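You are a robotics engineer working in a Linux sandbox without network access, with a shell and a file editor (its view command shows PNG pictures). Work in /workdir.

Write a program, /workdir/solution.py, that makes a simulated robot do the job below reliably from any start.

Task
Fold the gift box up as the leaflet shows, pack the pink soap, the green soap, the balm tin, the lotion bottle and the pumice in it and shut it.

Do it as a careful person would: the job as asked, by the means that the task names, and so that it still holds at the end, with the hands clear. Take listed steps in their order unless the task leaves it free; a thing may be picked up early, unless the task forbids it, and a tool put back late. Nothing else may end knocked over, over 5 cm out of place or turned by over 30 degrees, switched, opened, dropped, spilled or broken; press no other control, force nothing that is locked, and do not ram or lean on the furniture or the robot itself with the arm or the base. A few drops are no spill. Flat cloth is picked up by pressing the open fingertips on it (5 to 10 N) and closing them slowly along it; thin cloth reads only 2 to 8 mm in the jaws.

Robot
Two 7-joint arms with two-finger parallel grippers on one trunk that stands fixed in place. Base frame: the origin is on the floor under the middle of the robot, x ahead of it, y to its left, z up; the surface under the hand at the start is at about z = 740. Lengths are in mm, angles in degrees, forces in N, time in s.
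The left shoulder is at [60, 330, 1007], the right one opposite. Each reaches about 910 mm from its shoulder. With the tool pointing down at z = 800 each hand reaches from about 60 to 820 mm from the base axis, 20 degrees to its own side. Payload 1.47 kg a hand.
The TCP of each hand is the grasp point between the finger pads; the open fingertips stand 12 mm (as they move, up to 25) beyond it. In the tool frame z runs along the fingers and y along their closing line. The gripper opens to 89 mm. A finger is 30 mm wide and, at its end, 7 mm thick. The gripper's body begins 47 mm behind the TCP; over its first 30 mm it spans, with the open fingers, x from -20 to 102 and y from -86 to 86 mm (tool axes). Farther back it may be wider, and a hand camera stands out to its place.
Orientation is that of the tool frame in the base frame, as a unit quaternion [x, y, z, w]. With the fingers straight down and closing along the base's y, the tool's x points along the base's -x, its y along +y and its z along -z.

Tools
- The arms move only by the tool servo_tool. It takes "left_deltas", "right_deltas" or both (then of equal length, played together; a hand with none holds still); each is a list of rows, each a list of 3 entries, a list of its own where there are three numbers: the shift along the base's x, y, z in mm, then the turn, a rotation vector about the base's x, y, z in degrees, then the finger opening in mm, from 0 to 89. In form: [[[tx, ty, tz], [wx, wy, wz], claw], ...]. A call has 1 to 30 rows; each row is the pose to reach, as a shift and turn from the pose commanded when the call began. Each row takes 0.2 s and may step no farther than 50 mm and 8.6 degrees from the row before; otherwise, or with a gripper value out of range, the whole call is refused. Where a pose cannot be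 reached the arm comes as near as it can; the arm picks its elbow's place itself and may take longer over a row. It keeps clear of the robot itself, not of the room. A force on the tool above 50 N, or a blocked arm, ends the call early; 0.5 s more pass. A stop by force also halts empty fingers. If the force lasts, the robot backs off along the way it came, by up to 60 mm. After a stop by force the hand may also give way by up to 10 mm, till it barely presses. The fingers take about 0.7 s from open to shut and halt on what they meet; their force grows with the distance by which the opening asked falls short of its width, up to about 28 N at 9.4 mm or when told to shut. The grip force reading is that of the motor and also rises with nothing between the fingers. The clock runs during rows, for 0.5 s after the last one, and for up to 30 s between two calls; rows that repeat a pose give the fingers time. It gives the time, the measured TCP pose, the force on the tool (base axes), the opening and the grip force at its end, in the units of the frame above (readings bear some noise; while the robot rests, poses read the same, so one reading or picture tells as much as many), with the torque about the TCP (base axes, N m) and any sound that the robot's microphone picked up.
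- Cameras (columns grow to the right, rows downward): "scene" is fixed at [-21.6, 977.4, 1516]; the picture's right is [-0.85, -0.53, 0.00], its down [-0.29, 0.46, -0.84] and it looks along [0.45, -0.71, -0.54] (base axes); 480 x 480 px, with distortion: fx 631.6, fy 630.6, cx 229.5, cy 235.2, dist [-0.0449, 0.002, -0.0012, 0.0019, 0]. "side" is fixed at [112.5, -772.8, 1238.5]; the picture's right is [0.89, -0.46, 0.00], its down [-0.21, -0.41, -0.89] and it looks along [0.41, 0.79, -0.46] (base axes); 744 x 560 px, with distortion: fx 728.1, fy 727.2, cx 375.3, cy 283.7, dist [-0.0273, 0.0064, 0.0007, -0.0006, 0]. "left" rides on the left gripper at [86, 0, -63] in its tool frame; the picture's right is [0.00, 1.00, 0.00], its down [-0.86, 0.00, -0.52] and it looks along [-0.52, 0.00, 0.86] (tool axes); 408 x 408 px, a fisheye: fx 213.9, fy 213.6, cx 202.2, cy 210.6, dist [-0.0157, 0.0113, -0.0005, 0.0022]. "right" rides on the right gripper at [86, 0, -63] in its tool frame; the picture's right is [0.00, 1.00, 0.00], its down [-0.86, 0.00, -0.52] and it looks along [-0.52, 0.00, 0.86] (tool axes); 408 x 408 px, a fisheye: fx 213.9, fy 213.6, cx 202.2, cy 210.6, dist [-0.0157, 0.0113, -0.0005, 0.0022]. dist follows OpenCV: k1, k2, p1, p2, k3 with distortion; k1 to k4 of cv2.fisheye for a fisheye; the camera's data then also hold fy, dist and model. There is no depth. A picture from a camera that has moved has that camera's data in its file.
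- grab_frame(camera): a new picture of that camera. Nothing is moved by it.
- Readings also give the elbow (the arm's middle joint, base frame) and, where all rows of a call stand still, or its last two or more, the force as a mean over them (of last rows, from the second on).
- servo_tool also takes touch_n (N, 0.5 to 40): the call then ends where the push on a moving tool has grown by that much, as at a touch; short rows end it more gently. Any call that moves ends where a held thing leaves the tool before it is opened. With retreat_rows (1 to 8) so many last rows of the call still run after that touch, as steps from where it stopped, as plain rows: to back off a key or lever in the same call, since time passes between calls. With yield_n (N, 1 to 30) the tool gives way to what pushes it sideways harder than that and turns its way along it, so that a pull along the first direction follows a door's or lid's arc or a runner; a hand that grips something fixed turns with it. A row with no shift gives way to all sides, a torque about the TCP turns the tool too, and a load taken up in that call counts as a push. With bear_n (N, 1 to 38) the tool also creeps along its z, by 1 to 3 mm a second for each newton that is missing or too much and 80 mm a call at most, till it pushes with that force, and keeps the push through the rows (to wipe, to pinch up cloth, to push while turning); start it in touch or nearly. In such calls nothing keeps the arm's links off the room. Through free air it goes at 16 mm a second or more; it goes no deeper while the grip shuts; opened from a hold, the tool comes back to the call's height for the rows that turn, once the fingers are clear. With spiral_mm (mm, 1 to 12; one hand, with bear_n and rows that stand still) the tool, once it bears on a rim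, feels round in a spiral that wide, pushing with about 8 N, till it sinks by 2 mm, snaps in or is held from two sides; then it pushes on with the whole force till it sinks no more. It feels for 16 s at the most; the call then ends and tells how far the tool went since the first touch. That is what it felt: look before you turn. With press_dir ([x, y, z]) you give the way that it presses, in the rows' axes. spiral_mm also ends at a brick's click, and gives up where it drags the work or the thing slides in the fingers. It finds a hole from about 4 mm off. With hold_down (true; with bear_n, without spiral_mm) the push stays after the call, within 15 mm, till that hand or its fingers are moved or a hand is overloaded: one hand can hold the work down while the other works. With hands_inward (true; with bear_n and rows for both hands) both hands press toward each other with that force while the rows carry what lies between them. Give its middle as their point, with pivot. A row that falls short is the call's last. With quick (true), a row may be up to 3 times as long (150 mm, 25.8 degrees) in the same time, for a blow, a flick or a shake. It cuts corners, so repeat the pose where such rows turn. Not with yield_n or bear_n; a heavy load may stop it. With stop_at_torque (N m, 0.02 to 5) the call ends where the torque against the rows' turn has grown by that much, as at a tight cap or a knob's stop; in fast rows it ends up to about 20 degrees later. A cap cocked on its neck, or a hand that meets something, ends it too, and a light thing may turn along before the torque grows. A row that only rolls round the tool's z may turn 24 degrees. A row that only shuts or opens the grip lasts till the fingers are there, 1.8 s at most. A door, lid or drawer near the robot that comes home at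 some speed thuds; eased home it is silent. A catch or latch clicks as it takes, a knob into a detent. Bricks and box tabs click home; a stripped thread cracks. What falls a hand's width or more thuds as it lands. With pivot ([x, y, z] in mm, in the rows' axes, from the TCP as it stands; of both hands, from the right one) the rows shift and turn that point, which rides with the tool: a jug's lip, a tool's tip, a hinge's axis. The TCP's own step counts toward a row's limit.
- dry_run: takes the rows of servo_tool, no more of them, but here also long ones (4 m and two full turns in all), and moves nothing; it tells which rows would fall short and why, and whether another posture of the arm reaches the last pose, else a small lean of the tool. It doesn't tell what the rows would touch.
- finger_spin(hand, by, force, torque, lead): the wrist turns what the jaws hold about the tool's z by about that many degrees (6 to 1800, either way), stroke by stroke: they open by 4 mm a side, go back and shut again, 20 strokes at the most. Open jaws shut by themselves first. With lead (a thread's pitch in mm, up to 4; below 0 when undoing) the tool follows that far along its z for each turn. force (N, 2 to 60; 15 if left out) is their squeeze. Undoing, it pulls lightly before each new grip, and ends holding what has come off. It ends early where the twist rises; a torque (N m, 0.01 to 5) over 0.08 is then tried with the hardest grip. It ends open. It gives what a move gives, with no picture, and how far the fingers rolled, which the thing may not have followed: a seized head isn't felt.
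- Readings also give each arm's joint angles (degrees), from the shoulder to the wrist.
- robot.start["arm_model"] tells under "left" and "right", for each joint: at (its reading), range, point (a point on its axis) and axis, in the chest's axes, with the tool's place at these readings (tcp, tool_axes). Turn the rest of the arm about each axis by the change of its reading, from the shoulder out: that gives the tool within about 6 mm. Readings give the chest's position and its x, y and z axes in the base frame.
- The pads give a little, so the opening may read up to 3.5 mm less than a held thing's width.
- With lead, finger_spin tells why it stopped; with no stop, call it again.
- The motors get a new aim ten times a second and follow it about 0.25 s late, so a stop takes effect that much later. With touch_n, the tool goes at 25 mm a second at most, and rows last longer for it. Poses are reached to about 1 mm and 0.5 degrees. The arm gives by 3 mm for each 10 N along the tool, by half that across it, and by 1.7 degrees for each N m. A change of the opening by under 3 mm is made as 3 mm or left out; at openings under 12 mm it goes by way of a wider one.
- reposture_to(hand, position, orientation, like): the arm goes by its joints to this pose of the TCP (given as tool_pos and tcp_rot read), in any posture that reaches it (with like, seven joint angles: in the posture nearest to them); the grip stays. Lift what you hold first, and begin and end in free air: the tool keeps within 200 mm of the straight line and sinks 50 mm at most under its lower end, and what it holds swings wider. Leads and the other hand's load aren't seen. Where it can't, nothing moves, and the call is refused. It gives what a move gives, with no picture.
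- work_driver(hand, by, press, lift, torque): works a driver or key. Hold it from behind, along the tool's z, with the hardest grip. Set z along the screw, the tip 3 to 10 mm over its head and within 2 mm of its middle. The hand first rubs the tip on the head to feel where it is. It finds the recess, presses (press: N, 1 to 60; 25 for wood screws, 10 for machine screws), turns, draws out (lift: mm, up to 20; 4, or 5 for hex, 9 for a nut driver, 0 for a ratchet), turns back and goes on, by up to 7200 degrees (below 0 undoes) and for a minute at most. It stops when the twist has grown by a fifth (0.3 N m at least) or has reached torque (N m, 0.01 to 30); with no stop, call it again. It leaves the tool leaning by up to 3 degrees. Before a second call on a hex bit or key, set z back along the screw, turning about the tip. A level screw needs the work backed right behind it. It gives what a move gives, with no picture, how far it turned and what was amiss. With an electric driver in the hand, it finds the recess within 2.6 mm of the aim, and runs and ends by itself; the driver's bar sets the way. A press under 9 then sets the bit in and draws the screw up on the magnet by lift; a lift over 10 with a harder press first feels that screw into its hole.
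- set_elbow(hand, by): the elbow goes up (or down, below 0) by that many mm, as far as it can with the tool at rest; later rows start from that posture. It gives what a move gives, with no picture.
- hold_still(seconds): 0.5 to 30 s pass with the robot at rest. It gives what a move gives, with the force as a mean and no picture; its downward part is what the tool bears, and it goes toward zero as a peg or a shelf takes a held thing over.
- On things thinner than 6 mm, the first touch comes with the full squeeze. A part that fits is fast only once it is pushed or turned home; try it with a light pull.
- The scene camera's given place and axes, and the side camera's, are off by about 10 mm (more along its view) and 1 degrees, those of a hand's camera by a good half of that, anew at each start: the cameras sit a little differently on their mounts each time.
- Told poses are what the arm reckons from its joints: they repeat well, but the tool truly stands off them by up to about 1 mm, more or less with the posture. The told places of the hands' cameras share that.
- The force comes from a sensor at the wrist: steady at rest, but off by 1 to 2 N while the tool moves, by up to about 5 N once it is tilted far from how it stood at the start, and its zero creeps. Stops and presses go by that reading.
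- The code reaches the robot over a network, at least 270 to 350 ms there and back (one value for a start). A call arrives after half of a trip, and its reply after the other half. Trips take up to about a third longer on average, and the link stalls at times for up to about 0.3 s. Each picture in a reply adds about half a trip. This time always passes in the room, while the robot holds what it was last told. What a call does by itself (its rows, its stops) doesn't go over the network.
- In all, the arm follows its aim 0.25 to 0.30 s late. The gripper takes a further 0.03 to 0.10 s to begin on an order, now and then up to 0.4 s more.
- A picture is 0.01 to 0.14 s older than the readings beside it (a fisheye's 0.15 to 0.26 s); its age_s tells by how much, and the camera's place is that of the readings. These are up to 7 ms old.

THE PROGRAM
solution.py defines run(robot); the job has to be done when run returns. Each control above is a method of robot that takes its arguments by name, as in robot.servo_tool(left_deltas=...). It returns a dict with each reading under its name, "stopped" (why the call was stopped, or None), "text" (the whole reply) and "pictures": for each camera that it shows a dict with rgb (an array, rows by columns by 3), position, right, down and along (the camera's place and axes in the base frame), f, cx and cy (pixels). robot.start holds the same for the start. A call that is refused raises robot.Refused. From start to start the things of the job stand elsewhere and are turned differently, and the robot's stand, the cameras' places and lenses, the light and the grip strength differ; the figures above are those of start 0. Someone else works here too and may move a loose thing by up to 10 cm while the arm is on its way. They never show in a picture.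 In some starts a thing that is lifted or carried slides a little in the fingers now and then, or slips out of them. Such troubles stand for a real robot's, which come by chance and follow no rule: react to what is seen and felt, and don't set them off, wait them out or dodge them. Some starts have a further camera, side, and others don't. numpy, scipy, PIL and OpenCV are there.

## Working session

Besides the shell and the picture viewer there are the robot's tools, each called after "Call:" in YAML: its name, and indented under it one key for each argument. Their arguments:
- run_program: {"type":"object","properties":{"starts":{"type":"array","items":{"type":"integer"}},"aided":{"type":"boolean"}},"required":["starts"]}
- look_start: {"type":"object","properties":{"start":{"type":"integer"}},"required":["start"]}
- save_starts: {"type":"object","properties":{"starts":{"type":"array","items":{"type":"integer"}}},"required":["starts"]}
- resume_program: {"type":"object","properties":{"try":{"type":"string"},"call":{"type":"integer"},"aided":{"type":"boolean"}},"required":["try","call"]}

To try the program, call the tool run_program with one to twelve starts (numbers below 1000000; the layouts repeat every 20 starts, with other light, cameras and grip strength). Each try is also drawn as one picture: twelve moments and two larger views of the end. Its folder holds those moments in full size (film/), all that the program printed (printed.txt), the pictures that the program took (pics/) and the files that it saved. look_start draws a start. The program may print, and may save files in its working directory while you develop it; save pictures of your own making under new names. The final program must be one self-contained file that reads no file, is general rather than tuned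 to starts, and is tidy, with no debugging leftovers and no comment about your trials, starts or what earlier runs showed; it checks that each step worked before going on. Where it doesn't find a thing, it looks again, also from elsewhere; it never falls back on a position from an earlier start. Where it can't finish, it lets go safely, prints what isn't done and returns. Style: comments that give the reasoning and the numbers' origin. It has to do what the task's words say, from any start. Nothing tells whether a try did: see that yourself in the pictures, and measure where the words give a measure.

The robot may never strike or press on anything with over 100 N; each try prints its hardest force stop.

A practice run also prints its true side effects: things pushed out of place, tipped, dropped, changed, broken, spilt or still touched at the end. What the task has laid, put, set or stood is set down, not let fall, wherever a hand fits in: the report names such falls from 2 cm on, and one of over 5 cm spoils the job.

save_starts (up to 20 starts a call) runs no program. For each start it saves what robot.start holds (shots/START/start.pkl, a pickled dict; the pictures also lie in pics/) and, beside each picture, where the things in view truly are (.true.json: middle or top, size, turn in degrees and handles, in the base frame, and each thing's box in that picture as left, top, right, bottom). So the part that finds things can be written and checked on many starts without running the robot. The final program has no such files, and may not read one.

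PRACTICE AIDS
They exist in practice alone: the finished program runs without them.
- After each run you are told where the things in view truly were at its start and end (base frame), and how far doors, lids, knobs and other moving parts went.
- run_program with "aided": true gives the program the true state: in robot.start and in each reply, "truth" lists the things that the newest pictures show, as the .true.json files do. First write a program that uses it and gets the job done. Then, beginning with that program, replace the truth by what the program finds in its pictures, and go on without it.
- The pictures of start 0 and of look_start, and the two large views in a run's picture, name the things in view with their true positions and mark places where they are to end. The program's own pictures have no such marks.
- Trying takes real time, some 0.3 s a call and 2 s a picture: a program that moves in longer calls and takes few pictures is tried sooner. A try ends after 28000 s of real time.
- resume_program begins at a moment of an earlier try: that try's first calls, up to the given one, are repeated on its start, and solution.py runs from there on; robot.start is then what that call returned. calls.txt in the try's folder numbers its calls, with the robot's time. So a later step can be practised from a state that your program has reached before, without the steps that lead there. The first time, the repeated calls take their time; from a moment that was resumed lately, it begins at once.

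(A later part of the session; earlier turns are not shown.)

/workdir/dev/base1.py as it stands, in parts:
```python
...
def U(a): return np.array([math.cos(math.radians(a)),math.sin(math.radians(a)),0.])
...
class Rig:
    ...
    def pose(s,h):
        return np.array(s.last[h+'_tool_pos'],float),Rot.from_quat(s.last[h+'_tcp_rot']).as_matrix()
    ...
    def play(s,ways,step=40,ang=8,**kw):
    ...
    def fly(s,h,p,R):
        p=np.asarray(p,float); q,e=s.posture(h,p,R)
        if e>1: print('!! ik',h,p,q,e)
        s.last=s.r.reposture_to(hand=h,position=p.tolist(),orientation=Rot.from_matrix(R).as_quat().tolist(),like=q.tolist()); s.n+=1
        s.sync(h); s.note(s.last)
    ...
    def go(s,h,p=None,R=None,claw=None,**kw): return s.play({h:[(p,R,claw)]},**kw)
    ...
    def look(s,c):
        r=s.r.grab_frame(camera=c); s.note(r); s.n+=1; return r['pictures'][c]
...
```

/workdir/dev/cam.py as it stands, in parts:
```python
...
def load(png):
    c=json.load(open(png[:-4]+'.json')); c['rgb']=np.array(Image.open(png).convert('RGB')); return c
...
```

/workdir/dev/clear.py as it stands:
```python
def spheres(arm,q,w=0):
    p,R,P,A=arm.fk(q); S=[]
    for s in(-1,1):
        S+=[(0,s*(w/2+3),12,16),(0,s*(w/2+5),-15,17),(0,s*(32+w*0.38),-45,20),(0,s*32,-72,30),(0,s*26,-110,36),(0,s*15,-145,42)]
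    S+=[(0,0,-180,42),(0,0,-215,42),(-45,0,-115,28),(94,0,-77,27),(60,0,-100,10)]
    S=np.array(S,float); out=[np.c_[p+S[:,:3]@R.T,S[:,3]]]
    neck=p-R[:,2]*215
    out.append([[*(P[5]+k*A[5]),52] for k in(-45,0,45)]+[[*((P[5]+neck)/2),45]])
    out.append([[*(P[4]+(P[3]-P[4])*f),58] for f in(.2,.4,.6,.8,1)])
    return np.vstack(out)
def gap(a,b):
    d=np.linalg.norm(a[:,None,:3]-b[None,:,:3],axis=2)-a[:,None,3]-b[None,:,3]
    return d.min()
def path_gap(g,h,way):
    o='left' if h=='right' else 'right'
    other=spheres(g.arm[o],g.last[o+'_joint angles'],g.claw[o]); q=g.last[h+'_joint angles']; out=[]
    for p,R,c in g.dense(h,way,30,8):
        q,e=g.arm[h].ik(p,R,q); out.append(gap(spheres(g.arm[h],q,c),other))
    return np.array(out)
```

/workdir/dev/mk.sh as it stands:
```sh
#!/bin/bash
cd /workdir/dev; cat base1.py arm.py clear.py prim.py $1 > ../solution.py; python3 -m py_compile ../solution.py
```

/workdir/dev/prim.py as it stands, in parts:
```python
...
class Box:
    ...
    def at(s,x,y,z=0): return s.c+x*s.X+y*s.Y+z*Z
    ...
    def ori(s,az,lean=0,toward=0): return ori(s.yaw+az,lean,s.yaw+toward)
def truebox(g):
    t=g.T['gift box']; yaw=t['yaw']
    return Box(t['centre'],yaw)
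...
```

View /workdir/m.png

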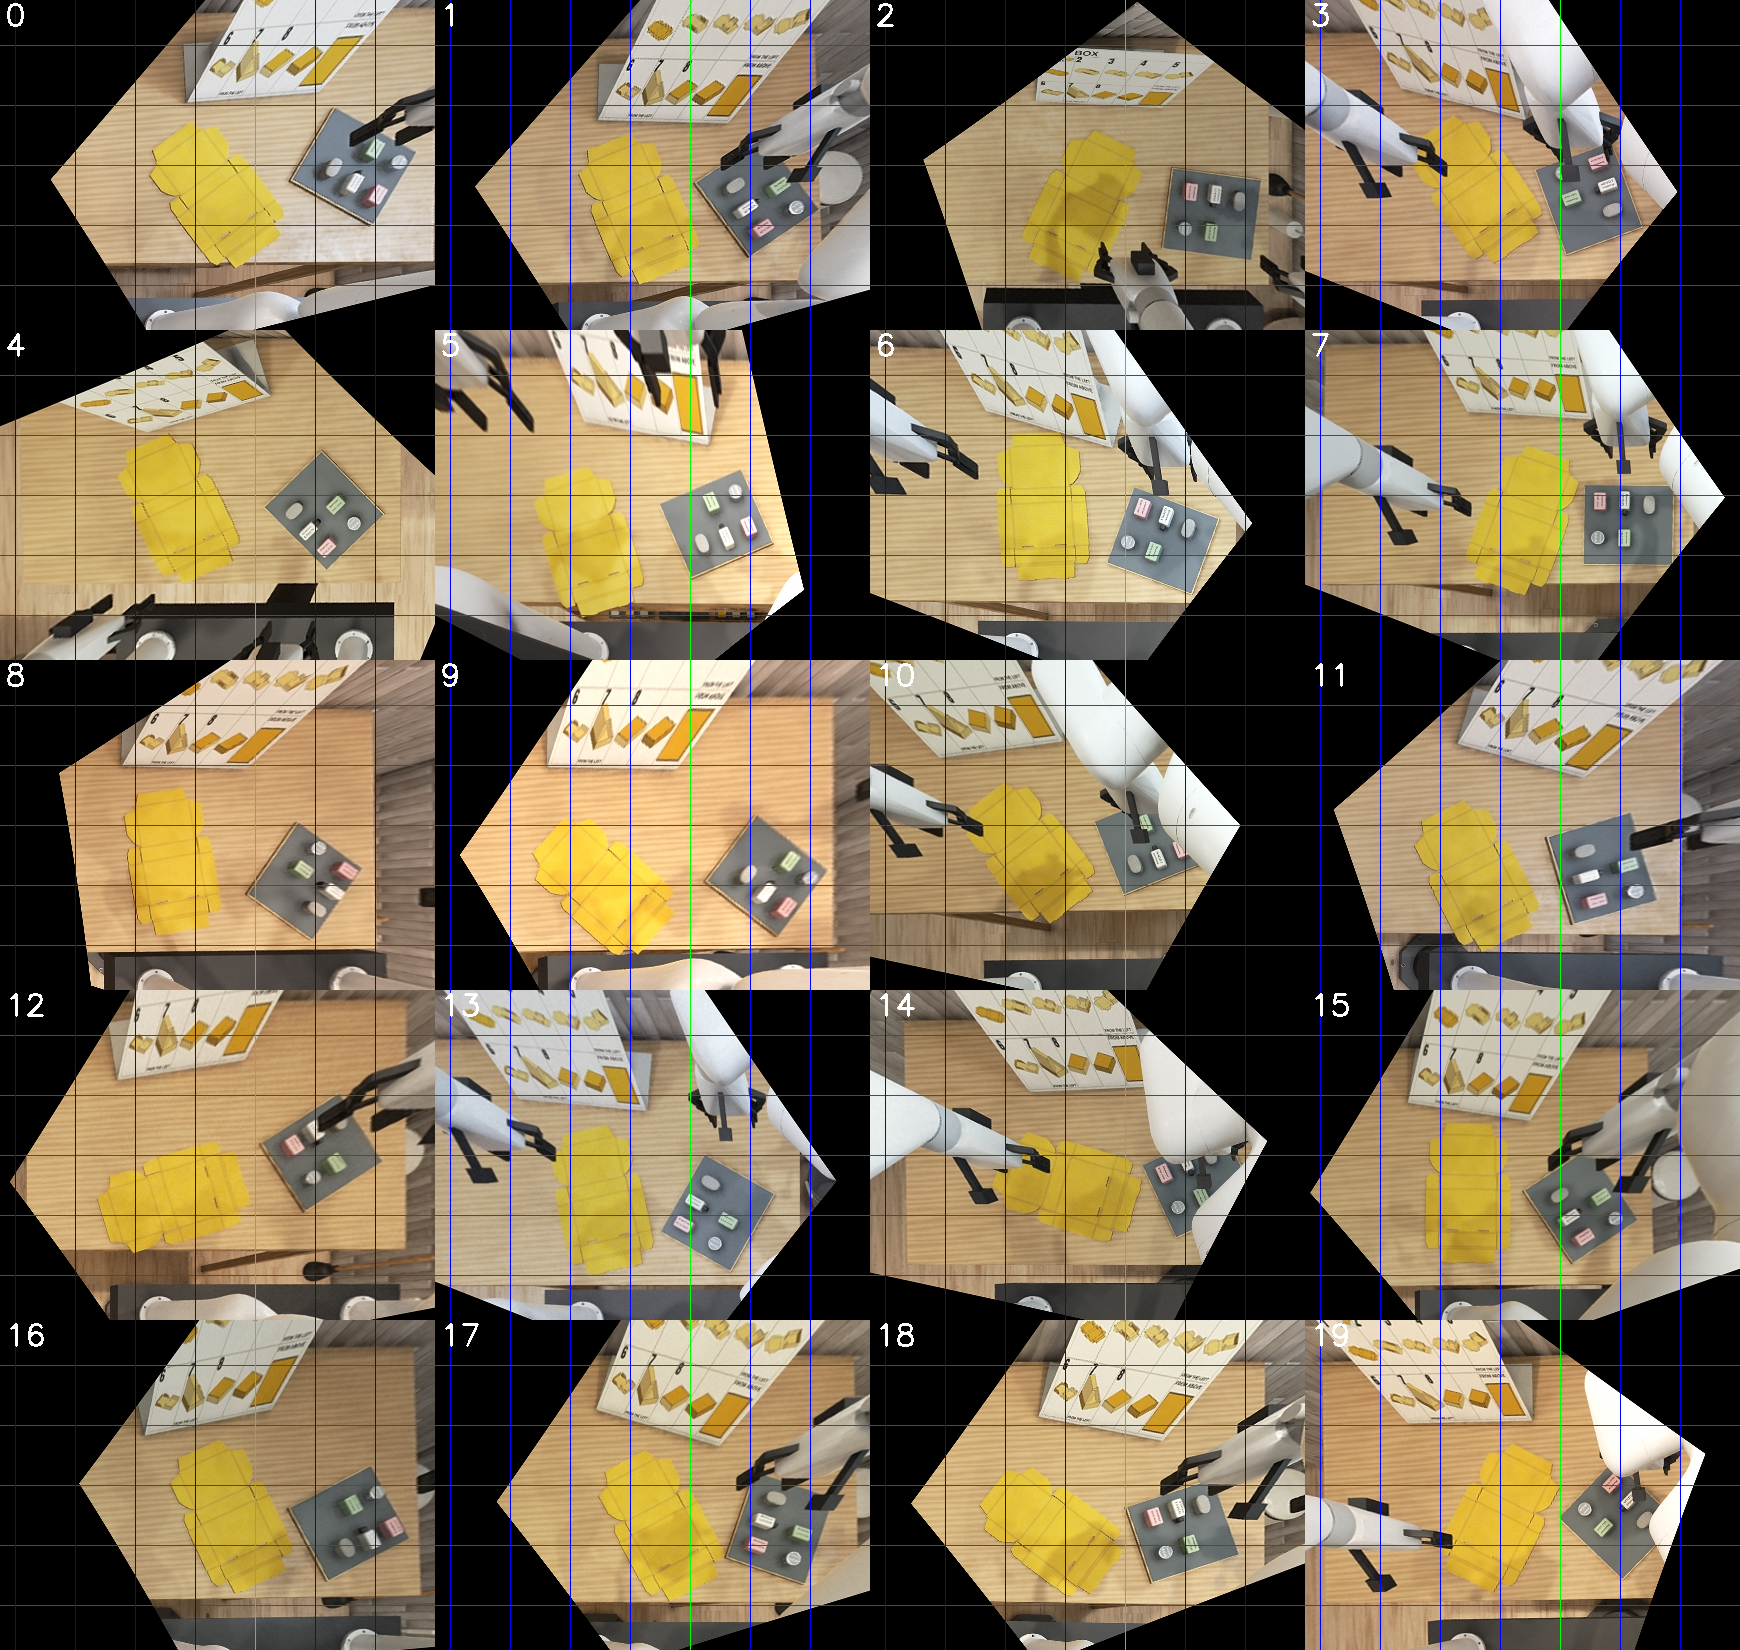

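```bash
cd /workdir; cat > /tmp/a.py <<'E'
import pickle,json,numpy as np,glob
for s in range(20):
    d=pickle.load(open(f'shots/{s}/start.pkl','rb'))
    T={}
    for f in glob.glob(f'shots/{s}/pics/*.true.json'):
        for t in json.load(open(f))['things']: T[t['name']]=t
    b=T['gift box']
    print(s,d['chest position'],d['left_tool_pos'],d['right_tool_pos'],d['left_joint angles'][6],d['right_joint angles'][6],b['centre'],b['yaw'],b['foot_top_z'],list(d['pictures']),[k for k in T if not k.startswith('gift')and k not in('pink soap','green soap','balm tin','lotion bottle','pumice')])
print(d.keys()); print(d['text'][:3000])
E
python3 /tmp/a.py
```

```text
0 [-0.0, 0.2, 1006.9] [456.5, 77.0, 999.6] [420.9, -328.3, 1042.6] -147.5 152.8 [453.0, 130.0, 741.0] -54.0 [740.0, 743.0] ['scene', 'right', 'left', 'side'] []
1 [-0.1, 0.2, 1007.1] [433.2, 164.1, 1000.2] [415.8, -203.0, 1023.1] -153.2 -138.5 [415.0, 181.0, 741.0] -68.0 [740.0, 743.0] ['scene', 'right', 'left', 'side'] []
2 [-0.0, -0.1, 1007.0] [507.4, 94.4, 1003.8] [476.6, -289.0, 998.5] -150.3 -155.5 [433.0, 160.0, 741.0] -115.0 [740.0, 743.0] ['scene', 'right', 'left', 'side'] []
3 [0.0, -0.0, 1007.1] [421.0, 191.5, 1034.5] [432.0, -166.0, 1061.6] -154.5 -139.5 [479.0, 242.0, 741.0] -57.0 [740.0, 743.0] ['scene', 'right', 'left', 'side'] []
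4 [0.0, -0.0, 1006.8] [442.4, 135.8, 1024.7] [395.5, -240.5, 1045.1] -151.2 -138.4 [478.0, 228.0, 741.0] -66.0 [740.0, 743.0] ['scene', 'right', 'left', 'side'] []
5 [-0.1, 0.1, 1007.2] [453.3, 282.1, 992.3] [368.6, -130.2, 1078.2] -148.7 -138.5 [371.0, 322.0, 741.0] -73.0 [740.0, 743.0] ['scene', 'right', 'left', 'side'] []
6 [-0.0, 0.0, 1006.8] [424.6, 183.9, 1064.8] [461.1, -253.0, 1016.8] -154.2 -141.8 [478.0, 248.0, 741.0] -86.0 [740.0, 743.0] ['scene', 'right', 'left', 'side'] []
7 [0.1, 0.0, 1007.1] [443.4, 128.6, 1045.2] [598.9, -269.8, 1004.1] -148.1 -147.0 [484.0, 152.0, 741.0] -110.0 [740.0, 743.0] ['scene', 'right', 'left', 'side'] []
8 [0.1, 0.1, 1006.9] [376.1, 109.3, 1077.1] [429.8, -172.1, 1047.8] -138.4 -139.0 [421.0, 260.0, 741.0] -81.0 [740.0, 743.0] ['scene', 'right', 'left', 'side'] []
9 [-0.0, 0.0, 1007.1] [389.1, 46.3, 1051.5] [549.7, -330.2, 966.4] -139.9 -154.6 [348.0, 236.0, 741.0] -42.0 [740.0, 743.0] ['scene', 'right', 'left', 'side'] []
10 [-0.1, -0.0, 1007.0] [470.8, 252.9, 986.4] [485.4, -228.8, 1001.8] -144.8 -137.0 [479.0, 269.0, 741.0] -53.0 [740.0, 743.0] ['scene', 'right', 'left', 'side'] []
11 [-0.1, -0.1, 1007.1] [397.0, 238.4, 1053.0] [443.0, -134.9, 1054.3] -154.6 -148.8 [366.0, 291.0, 741.0] -63.0 [740.0, 743.0] ['scene', 'right', 'left', 'side'] []
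12 [-0.0, 0.0, 1007.0] [427.4, 178.0, 1059.4] [343.1, -613.2, 1083.6] -153.8 133.1 [462.0, 222.0, 741.0] 17.0 [740.0, 743.0] ['scene', 'right', 'left', 'side'] []
13 [0.2, -0.0, 1007.1] [419.4, 195.0, 1082.5] [560.6, -216.5, 981.5] -147.1 -139.0 [401.0, 265.0, 741.0] -78.0 [740.0, 743.0] ['scene', 'right', 'left', 'side'] []
14 [-0.0, 0.1, 1007.0] [452.3, 97.4, 1028.4] [484.4, -323.6, 1017.1] -149.6 -160.2 [475.0, 157.0, 741.0] -17.0 [740.0, 743.0] ['scene', 'right', 'left', 'side'] []
15 [0.1, 0.2, 1007.0] [392.0, 246.0, 1069.5] [438.5, -148.9, 1003.2] -158.1 -141.5 [431.0, 297.0, 741.0] -91.0 [740.0, 743.0] ['scene', 'right', 'left', 'side'] []
16 [-0.1, 0.0, 1007.1] [390.8, -26.0, 1064.6] [402.2, -438.9, 1082.6] -132.9 143.1 [439.0, 58.0, 741.0] -66.0 [740.0, 743.0] ['scene', 'right', 'left', 'side'] []
17 [-0.1, -0.0, 1007.0] [457.0, 70.3, 998.5] [416.7, -333.4, 1014.3] -147.0 154.5 [427.0, 86.0, 741.0] -62.0 [740.0, 743.0] ['scene', 'right', 'left', 'side'] []
18 [0.1, -0.1, 1007.0] [435.2, 155.9, 1058.8] [425.3, -181.0, 1009.3] -152.4 -139.3 [435.0, 225.0, 741.0] -37.0 [740.0, 743.0] ['scene', 'right', 'left', 'side'] []
19 [0.2, 0.0, 1006.9] [366.0, 139.8, 1077.8] [546.1, -326.3, 1003.6] -138.5 -154.5 [452.0, 239.0, 741.0] -118.0 [740.0, 743.0] ['scene', 'right', 'left', 'side'] []
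dict_keys(['stopped', 'text', 'time', 'left_tool_pos', 'left_tcp_rot', 'left_contact_force', 'left_torque', 'left_width', 'left_gripper_force', 'left_joint angles', 'left_elbow', 'right_tool_pos', 'right_tcp_rot', 'right_contact_force', 'right_torque', 'right_width', 'right_gripper_force', 'right_joint angles', 'right_elbow', 'chest position', 'chest axes', 'pictures', 'arm_model'])
time: 0.0
left_tool_pos: [366.0, 139.8, 1077.8]
left_tcp_rot: [0.0, 1.0, 0.0, 0.0]
left_contact_force: [0.0, 0.0, 0.0]
left_torque: [0.0, 0.0, 0.0]
left_width: 89.0
left_gripper_force: 0.2
left_joint angles: [61.3, -25.4, -23.1, 121.0, -9.8, 82.7, -138.5]
left_elbow: [39.0, 412.0, 1292.0]
right_tool_pos: [546.1, -326.3, 1003.6]
right_tcp_rot: [0.0, 1.0, 0.0, 0.0]
right_contact_force: [0.0, 0.0, 0.0]
right_torque: [0.0, 0.0, 0.0]
right_width: 89.0
right_gripper_force: 0.1
right_joint angles: [102.3, -32.8, -85.3, 106.8, -33.5, 78.4, -154.5]
right_elbow: [144.0, -470.2, 1255.8]
chest position: [0.2, 0.0, 1006.9]
chest axes: [[1.0, 0.0, 0.0], [0.0, 1.0, 0.0], [0.0, 0.0, 1.0]]
```

```bash
cd /workdir/dev; cat > e18.py <<'E'
def run(robot):
    g=Rig(robot); b=truebox(g); C=b.at(0,60)
    def shot(h):
        g.play({h:[(None,None,None)]}); g.look(h); print(h,g.last['time'],g.pose(h)[0],g.last[h+'_joint angles'],g.last[h+'_elbow'])
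    Lp=lambda dx,dy,z:np.array([C[0]+dx,C[1]+dy,z])
    g.fly('right',[400,-330,1020],ori(-90)); shot('right')
    g.go('left',Lp(-90,0,1020),ori(180),0); shot('left')
    g.fly('left',Lp(40,30,1020),ori(0)); shot('left')
    g.go('left',Lp(-40,110,1000),ori(90)); shot('left')
    g.go('left',[400,560,1000],ori(90)); shot('left')
    g.go('right',Lp(-40,-130,1000),ori(-90),0); shot('right')
    g.go('right',np.array([560,min(C[1]-120,120),1020]),ori(0)); shot('right')
    g.go('right',np.array([360,C[1]-100,1020]),ori(170)); shot('right')
    c=np.mean([g.T[k]['centre'] for k in ('pink soap','green soap','balm tin','lotion bottle','pumice') if k in g.T],0)
    g.go('right',np.r_[c[:2]+60*U(120)[:2],930],ori(120),89); shot('right')
    c=np.array(g.T['pumice']['centre'])
    g.go('right',np.r_[c[:2],850],ori(g.T['pumice']['yaw']%180),62); shot('right')
    g.go('right',np.r_[c[:2],800]); shot('right')
E
./mk.sh e18.py
```

```text
(no output)
```

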